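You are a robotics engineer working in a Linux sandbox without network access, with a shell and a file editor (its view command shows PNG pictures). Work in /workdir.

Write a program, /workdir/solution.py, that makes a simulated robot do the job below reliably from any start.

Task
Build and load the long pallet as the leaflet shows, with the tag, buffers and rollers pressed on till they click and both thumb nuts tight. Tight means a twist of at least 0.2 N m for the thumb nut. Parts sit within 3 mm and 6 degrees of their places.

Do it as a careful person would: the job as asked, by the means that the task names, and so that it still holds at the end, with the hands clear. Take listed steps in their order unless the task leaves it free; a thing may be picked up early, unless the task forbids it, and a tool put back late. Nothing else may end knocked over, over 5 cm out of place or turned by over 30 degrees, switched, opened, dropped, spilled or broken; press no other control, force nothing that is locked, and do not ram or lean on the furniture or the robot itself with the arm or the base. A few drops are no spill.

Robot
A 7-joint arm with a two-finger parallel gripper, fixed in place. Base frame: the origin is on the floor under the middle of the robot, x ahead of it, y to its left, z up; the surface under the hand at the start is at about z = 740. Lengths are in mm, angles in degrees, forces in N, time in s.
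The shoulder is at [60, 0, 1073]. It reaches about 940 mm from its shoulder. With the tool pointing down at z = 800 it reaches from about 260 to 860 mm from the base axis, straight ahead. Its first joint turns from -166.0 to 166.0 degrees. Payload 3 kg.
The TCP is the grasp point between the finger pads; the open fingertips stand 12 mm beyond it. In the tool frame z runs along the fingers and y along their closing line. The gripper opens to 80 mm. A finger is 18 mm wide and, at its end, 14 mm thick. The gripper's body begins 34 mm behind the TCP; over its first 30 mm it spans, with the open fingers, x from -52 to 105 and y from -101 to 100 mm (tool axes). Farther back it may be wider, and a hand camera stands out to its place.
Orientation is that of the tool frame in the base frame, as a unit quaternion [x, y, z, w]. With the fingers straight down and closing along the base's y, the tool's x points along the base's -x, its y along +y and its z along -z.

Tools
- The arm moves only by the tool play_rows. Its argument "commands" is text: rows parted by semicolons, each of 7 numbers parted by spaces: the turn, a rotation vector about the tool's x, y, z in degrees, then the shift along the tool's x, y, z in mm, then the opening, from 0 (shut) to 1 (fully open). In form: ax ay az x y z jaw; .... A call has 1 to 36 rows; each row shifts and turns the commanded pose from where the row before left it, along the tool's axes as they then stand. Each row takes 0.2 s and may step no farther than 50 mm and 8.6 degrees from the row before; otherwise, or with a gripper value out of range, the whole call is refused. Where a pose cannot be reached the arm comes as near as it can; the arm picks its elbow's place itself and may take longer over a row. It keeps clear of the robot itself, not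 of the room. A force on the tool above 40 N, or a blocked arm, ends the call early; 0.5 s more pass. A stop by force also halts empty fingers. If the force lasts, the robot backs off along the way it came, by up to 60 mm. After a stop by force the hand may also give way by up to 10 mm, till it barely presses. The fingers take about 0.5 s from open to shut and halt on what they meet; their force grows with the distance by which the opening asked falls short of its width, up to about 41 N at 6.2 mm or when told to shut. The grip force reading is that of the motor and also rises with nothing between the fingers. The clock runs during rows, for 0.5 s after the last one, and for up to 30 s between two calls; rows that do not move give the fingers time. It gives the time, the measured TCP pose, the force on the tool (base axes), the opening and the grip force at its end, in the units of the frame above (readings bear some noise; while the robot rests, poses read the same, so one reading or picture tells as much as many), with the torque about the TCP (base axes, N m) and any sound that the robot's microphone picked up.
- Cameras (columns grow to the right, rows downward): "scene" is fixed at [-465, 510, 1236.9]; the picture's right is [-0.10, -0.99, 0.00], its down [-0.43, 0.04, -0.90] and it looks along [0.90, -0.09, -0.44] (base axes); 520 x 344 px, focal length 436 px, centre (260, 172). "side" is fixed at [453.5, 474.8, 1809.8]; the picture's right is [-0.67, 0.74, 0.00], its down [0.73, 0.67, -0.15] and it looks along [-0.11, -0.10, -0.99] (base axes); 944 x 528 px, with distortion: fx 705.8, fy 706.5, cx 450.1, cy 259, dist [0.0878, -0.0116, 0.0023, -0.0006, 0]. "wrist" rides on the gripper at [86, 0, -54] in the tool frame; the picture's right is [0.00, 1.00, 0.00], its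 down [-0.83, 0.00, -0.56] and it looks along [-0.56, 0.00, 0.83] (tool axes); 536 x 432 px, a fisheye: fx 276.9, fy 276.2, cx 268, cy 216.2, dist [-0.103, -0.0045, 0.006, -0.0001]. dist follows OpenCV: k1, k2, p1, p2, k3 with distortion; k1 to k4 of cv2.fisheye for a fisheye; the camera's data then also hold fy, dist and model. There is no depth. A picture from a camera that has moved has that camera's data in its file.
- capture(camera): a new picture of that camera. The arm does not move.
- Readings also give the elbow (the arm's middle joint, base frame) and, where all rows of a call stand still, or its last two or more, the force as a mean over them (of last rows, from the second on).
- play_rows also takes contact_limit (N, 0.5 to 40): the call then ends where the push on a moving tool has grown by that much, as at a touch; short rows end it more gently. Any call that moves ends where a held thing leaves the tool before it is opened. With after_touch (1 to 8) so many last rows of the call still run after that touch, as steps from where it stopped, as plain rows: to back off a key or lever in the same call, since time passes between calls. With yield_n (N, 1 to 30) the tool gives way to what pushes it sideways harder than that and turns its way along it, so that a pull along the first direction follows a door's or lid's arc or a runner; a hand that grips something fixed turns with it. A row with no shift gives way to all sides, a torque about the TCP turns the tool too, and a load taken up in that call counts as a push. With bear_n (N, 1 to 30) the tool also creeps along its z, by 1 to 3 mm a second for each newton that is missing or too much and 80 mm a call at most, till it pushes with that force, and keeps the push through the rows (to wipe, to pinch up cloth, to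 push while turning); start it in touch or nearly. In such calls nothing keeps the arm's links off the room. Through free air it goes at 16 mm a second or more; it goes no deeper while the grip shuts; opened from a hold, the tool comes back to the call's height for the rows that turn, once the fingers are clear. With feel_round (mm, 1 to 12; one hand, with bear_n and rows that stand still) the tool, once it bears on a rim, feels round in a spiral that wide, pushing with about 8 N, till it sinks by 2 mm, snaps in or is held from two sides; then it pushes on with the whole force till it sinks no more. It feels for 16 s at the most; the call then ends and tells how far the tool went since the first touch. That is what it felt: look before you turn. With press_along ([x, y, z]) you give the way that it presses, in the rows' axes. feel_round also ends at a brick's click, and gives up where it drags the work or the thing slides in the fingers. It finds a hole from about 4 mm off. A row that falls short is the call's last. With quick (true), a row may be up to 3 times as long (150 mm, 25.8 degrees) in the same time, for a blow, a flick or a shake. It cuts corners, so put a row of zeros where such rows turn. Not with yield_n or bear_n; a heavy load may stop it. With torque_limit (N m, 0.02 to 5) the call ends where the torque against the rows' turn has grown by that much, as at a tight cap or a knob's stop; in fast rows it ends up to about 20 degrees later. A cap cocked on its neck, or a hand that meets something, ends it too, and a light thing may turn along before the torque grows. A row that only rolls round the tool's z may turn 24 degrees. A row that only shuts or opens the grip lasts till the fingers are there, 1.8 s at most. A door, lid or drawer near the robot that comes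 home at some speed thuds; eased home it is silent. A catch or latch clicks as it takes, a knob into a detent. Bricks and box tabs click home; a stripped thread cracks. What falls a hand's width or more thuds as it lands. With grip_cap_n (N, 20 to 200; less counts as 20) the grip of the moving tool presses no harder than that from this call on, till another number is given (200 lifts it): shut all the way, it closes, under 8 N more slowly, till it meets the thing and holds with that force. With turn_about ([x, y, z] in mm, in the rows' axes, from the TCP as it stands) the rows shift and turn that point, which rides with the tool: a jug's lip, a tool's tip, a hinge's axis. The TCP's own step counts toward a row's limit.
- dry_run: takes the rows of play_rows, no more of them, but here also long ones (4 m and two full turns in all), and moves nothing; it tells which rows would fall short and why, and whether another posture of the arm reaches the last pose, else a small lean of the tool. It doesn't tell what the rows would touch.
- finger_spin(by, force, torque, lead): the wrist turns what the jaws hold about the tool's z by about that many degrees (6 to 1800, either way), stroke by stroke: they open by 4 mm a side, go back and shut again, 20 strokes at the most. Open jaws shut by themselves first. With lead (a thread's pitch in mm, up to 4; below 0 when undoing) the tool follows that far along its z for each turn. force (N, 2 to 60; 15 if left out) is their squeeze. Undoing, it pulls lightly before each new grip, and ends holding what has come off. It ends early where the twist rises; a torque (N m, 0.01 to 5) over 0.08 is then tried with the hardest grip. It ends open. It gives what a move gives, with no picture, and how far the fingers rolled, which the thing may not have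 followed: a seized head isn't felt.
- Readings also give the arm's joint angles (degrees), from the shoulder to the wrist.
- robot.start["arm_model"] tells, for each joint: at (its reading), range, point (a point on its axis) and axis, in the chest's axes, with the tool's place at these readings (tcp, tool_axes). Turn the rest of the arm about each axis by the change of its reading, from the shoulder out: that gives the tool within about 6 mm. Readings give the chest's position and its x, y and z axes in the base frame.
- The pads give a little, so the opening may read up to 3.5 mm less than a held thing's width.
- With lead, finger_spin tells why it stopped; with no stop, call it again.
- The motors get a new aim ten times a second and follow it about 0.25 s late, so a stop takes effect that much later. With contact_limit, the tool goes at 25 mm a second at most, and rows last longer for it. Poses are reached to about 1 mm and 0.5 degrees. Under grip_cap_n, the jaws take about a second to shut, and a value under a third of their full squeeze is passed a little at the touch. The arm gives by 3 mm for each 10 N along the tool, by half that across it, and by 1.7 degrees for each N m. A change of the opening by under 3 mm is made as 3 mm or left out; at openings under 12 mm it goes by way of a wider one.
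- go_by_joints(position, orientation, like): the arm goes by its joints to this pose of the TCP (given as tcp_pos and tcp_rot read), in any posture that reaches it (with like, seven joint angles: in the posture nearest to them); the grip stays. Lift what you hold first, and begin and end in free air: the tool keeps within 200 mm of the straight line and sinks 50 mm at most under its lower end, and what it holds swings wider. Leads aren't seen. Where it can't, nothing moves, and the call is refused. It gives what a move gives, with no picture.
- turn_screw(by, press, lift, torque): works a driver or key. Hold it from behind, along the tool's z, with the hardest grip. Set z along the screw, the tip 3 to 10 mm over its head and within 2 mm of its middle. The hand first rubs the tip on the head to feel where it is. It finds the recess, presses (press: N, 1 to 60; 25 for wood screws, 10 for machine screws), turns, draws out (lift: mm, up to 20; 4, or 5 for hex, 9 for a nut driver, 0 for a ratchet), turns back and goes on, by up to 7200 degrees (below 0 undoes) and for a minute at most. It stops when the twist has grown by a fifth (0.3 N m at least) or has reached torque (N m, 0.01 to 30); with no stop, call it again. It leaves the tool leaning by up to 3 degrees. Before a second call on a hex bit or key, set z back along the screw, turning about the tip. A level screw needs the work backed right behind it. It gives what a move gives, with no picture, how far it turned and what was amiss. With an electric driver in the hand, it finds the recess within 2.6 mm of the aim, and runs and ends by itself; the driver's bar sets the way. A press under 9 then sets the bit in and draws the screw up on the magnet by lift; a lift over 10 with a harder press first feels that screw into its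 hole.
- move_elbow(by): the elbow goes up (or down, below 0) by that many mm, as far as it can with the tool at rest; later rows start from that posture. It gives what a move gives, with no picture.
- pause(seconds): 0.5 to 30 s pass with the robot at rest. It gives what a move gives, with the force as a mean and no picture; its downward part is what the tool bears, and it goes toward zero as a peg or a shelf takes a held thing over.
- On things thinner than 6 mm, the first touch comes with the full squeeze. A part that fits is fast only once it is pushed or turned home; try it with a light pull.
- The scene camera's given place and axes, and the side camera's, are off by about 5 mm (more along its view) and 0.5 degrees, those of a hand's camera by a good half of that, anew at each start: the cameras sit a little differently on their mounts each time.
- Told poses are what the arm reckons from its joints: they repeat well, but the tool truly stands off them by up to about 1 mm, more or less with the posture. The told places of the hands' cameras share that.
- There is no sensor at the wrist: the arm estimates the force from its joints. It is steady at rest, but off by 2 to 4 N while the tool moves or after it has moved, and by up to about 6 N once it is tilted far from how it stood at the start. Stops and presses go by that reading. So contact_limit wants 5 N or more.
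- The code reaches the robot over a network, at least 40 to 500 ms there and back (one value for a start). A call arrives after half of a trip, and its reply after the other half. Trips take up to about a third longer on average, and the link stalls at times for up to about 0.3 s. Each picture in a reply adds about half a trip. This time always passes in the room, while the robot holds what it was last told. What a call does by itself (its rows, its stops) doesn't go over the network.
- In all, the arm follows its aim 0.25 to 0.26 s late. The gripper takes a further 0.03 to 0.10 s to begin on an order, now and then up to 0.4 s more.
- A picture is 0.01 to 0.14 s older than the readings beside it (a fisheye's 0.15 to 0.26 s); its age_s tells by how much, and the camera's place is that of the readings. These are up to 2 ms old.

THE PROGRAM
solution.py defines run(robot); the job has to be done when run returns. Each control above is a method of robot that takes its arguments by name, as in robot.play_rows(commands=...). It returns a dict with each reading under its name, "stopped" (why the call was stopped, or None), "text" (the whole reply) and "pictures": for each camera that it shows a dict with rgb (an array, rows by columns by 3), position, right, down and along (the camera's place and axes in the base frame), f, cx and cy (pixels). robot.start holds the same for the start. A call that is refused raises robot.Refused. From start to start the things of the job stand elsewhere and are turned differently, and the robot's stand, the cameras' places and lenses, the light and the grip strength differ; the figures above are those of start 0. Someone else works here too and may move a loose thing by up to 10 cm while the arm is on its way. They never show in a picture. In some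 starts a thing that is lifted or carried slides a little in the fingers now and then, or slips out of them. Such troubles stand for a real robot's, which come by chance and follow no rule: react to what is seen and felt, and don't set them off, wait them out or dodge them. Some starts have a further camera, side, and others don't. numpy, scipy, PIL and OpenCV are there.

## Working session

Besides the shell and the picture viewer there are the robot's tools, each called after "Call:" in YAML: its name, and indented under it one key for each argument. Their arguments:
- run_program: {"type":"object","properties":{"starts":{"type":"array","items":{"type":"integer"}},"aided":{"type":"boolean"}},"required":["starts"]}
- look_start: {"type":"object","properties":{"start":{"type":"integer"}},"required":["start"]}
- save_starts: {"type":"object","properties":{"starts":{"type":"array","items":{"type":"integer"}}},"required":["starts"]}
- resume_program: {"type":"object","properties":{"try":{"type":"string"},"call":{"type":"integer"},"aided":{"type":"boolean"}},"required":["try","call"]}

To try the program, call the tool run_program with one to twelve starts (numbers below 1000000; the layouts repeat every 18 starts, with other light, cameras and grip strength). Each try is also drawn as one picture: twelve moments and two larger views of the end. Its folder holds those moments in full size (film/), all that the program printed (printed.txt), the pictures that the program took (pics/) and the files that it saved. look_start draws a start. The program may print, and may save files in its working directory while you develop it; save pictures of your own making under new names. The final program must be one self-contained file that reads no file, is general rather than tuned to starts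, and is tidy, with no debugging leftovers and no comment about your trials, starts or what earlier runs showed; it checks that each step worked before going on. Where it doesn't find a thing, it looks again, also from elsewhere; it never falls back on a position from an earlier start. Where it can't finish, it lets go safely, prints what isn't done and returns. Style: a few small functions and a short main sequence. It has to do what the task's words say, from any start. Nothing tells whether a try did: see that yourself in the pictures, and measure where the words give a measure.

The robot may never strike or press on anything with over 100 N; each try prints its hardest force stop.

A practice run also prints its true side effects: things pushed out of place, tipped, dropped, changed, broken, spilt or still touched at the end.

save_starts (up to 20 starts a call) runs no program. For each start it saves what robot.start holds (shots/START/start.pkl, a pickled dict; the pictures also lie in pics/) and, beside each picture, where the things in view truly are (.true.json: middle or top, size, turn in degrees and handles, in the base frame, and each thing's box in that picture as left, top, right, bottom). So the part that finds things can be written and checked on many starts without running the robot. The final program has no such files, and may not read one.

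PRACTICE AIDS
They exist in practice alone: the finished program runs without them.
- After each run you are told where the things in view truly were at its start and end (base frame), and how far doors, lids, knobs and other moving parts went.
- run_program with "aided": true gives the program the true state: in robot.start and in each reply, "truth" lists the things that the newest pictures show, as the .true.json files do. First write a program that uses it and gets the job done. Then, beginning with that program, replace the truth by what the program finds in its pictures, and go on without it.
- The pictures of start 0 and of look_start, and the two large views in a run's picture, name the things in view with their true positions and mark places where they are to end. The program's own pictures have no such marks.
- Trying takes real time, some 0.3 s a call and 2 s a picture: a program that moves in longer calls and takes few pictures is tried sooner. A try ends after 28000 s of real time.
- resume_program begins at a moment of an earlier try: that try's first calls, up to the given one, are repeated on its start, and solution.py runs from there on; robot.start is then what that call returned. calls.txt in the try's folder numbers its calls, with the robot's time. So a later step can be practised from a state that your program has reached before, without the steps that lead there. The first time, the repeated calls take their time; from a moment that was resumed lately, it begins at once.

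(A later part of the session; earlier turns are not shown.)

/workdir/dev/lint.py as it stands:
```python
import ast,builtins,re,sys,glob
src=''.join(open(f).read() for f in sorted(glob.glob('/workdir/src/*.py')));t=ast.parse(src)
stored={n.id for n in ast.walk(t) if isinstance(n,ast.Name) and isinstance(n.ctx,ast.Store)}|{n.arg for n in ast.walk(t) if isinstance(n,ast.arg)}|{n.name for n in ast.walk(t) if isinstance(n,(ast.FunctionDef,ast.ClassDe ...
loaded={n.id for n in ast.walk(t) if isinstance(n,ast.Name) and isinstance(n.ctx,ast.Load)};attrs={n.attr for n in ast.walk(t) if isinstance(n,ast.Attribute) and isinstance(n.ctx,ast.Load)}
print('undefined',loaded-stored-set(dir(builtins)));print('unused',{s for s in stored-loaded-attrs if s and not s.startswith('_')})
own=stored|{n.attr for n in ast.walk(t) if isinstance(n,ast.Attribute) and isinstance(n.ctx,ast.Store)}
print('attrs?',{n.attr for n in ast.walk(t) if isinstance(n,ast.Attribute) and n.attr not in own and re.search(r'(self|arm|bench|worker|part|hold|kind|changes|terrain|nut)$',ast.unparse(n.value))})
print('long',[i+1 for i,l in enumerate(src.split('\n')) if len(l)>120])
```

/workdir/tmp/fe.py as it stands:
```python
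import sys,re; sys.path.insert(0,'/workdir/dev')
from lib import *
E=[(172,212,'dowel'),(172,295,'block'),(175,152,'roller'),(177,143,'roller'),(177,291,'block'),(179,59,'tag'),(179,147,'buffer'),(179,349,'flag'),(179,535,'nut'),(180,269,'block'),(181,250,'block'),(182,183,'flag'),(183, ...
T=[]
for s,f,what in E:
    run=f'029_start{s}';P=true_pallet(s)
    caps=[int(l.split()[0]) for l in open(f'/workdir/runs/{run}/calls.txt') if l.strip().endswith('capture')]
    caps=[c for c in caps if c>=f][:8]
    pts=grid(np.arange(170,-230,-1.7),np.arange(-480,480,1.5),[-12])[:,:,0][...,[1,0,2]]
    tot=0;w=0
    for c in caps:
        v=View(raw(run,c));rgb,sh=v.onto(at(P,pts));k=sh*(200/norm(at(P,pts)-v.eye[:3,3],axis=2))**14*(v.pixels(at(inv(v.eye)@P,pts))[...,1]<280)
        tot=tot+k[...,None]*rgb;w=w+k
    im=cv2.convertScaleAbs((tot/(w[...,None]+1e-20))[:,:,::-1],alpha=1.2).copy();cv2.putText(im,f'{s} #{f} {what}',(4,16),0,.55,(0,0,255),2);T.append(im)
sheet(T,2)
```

View /workdir/tmp/ends.png

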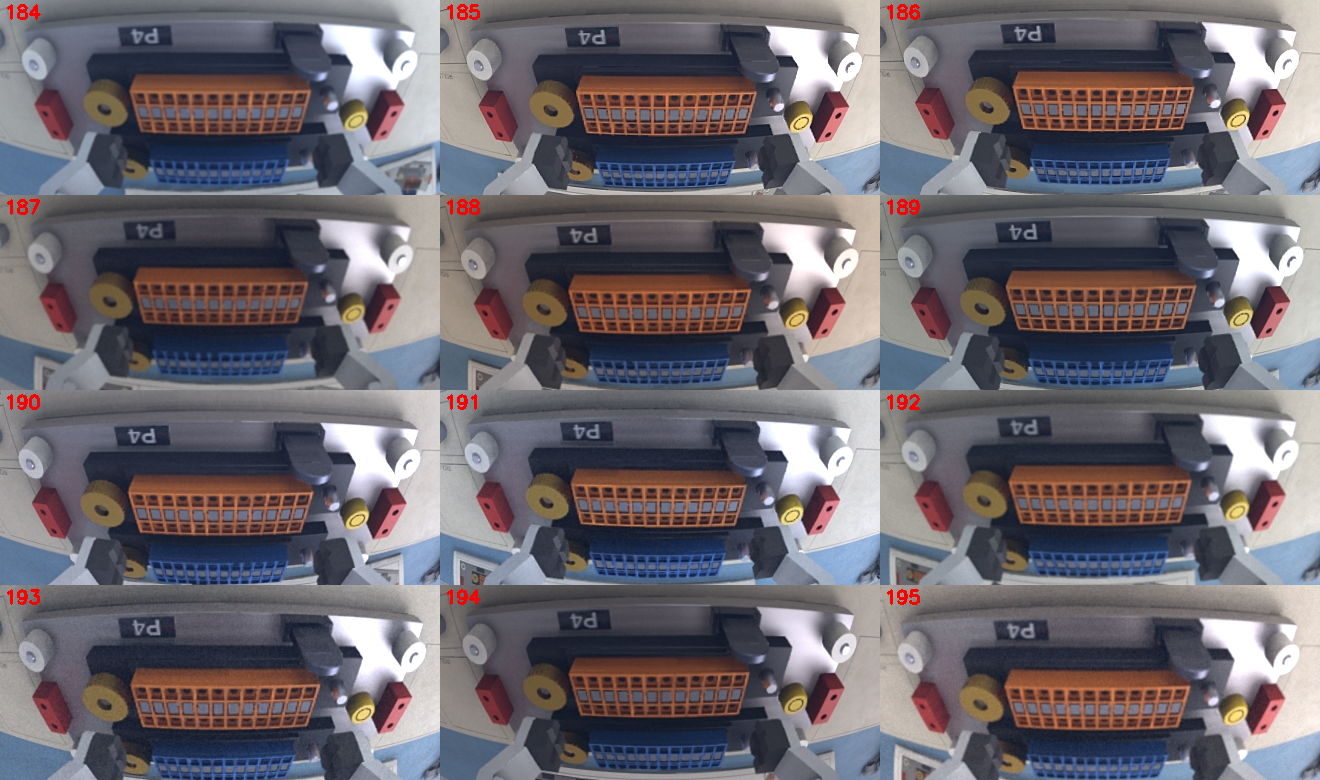

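View /workdir/tmp/a.png

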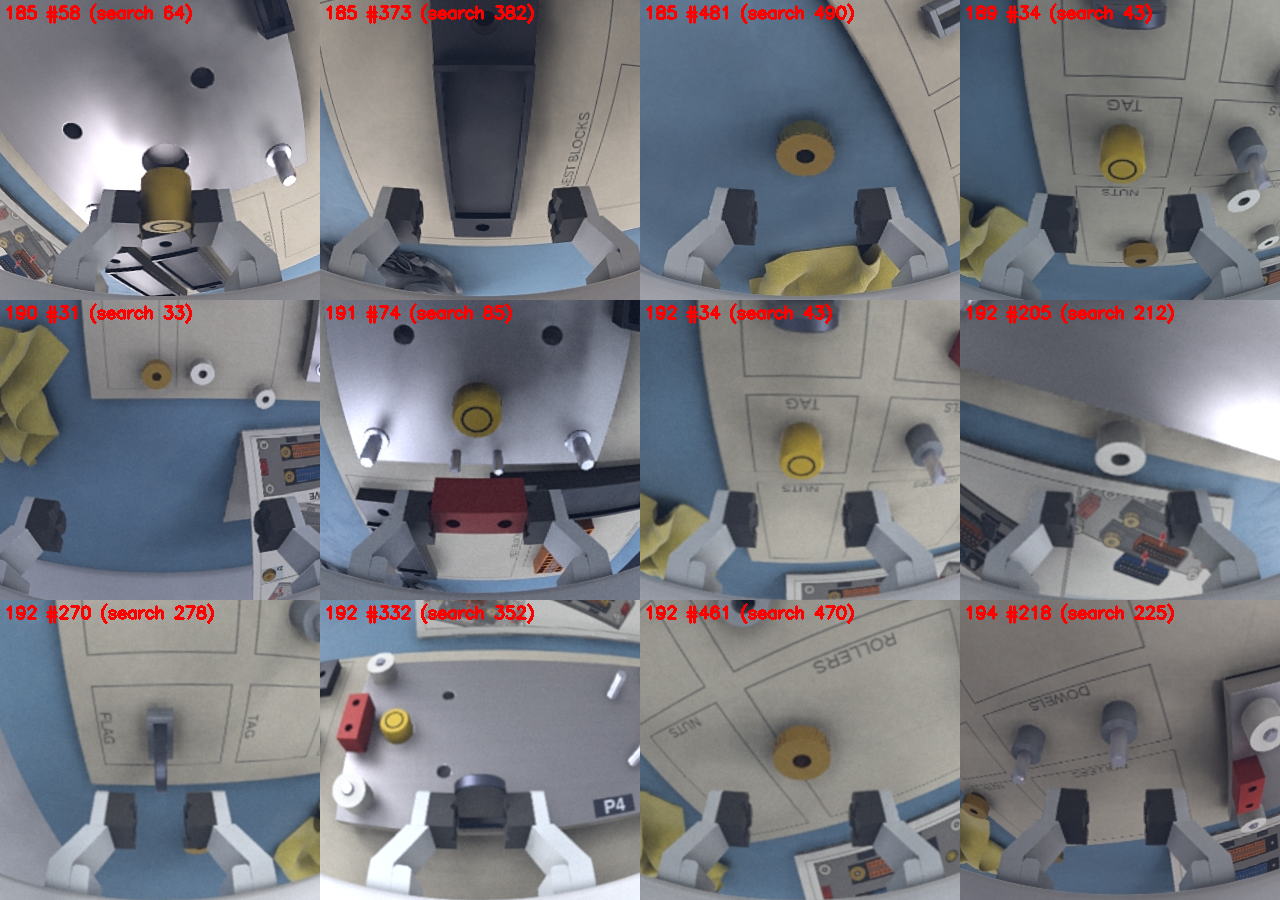

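```bash
cd /workdir && sed -e "s/029_start/030_start/" -e "s/^E=.*/E=[(185,64,'tag'),(185,382,'block'),(185,490,'nut'),(189,43,'tag'),(190,33,'?'),(191,85,'buffer'),(192,43,'tag'),(192,212,'roller'),(192,278,'flag'),(192,352,'flag'),(192,470,'nut'),(194,225,'dowel')]/" tmp/fe.py > tmp/fe2.py && python3 tmp/fe2.py; python3 dev/lint.py; grep -n '#' solution.py | grep -iE 'start [0-9]|trial|earlier run|debug|todo'
```

```text
undefined set()
unused {'run'}
attrs? set()
long []
```

View /workdir/tmp/a.png

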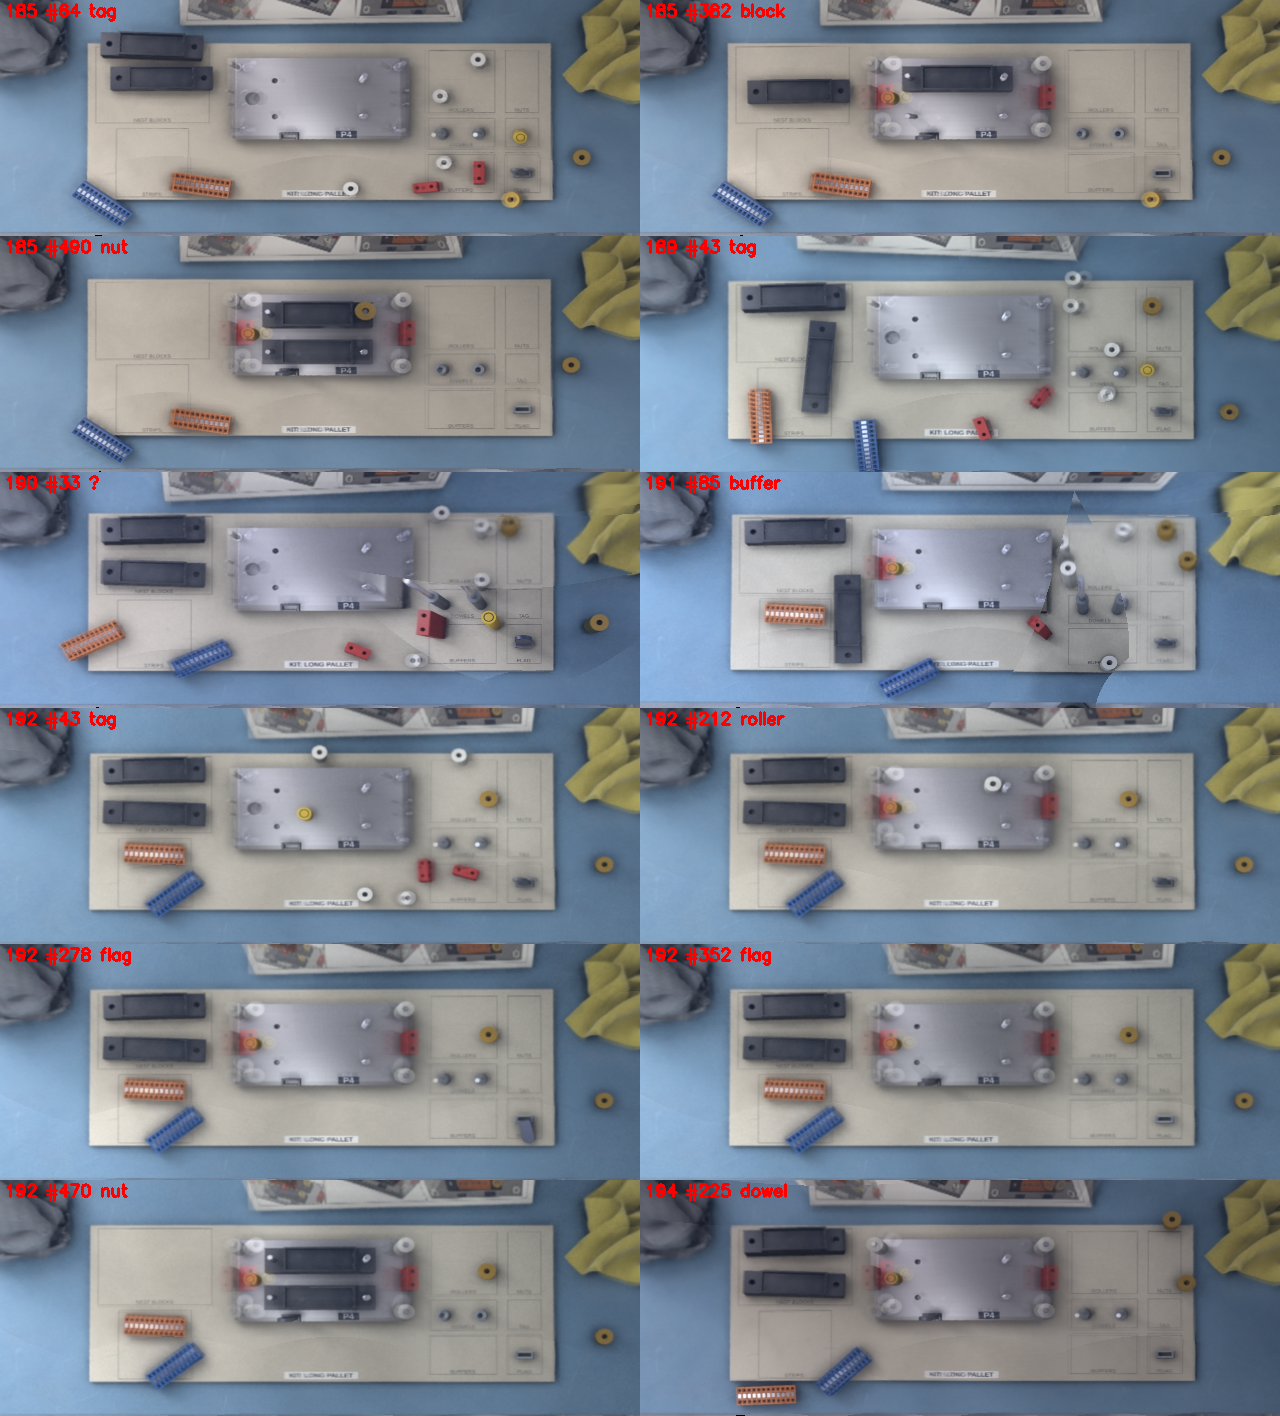

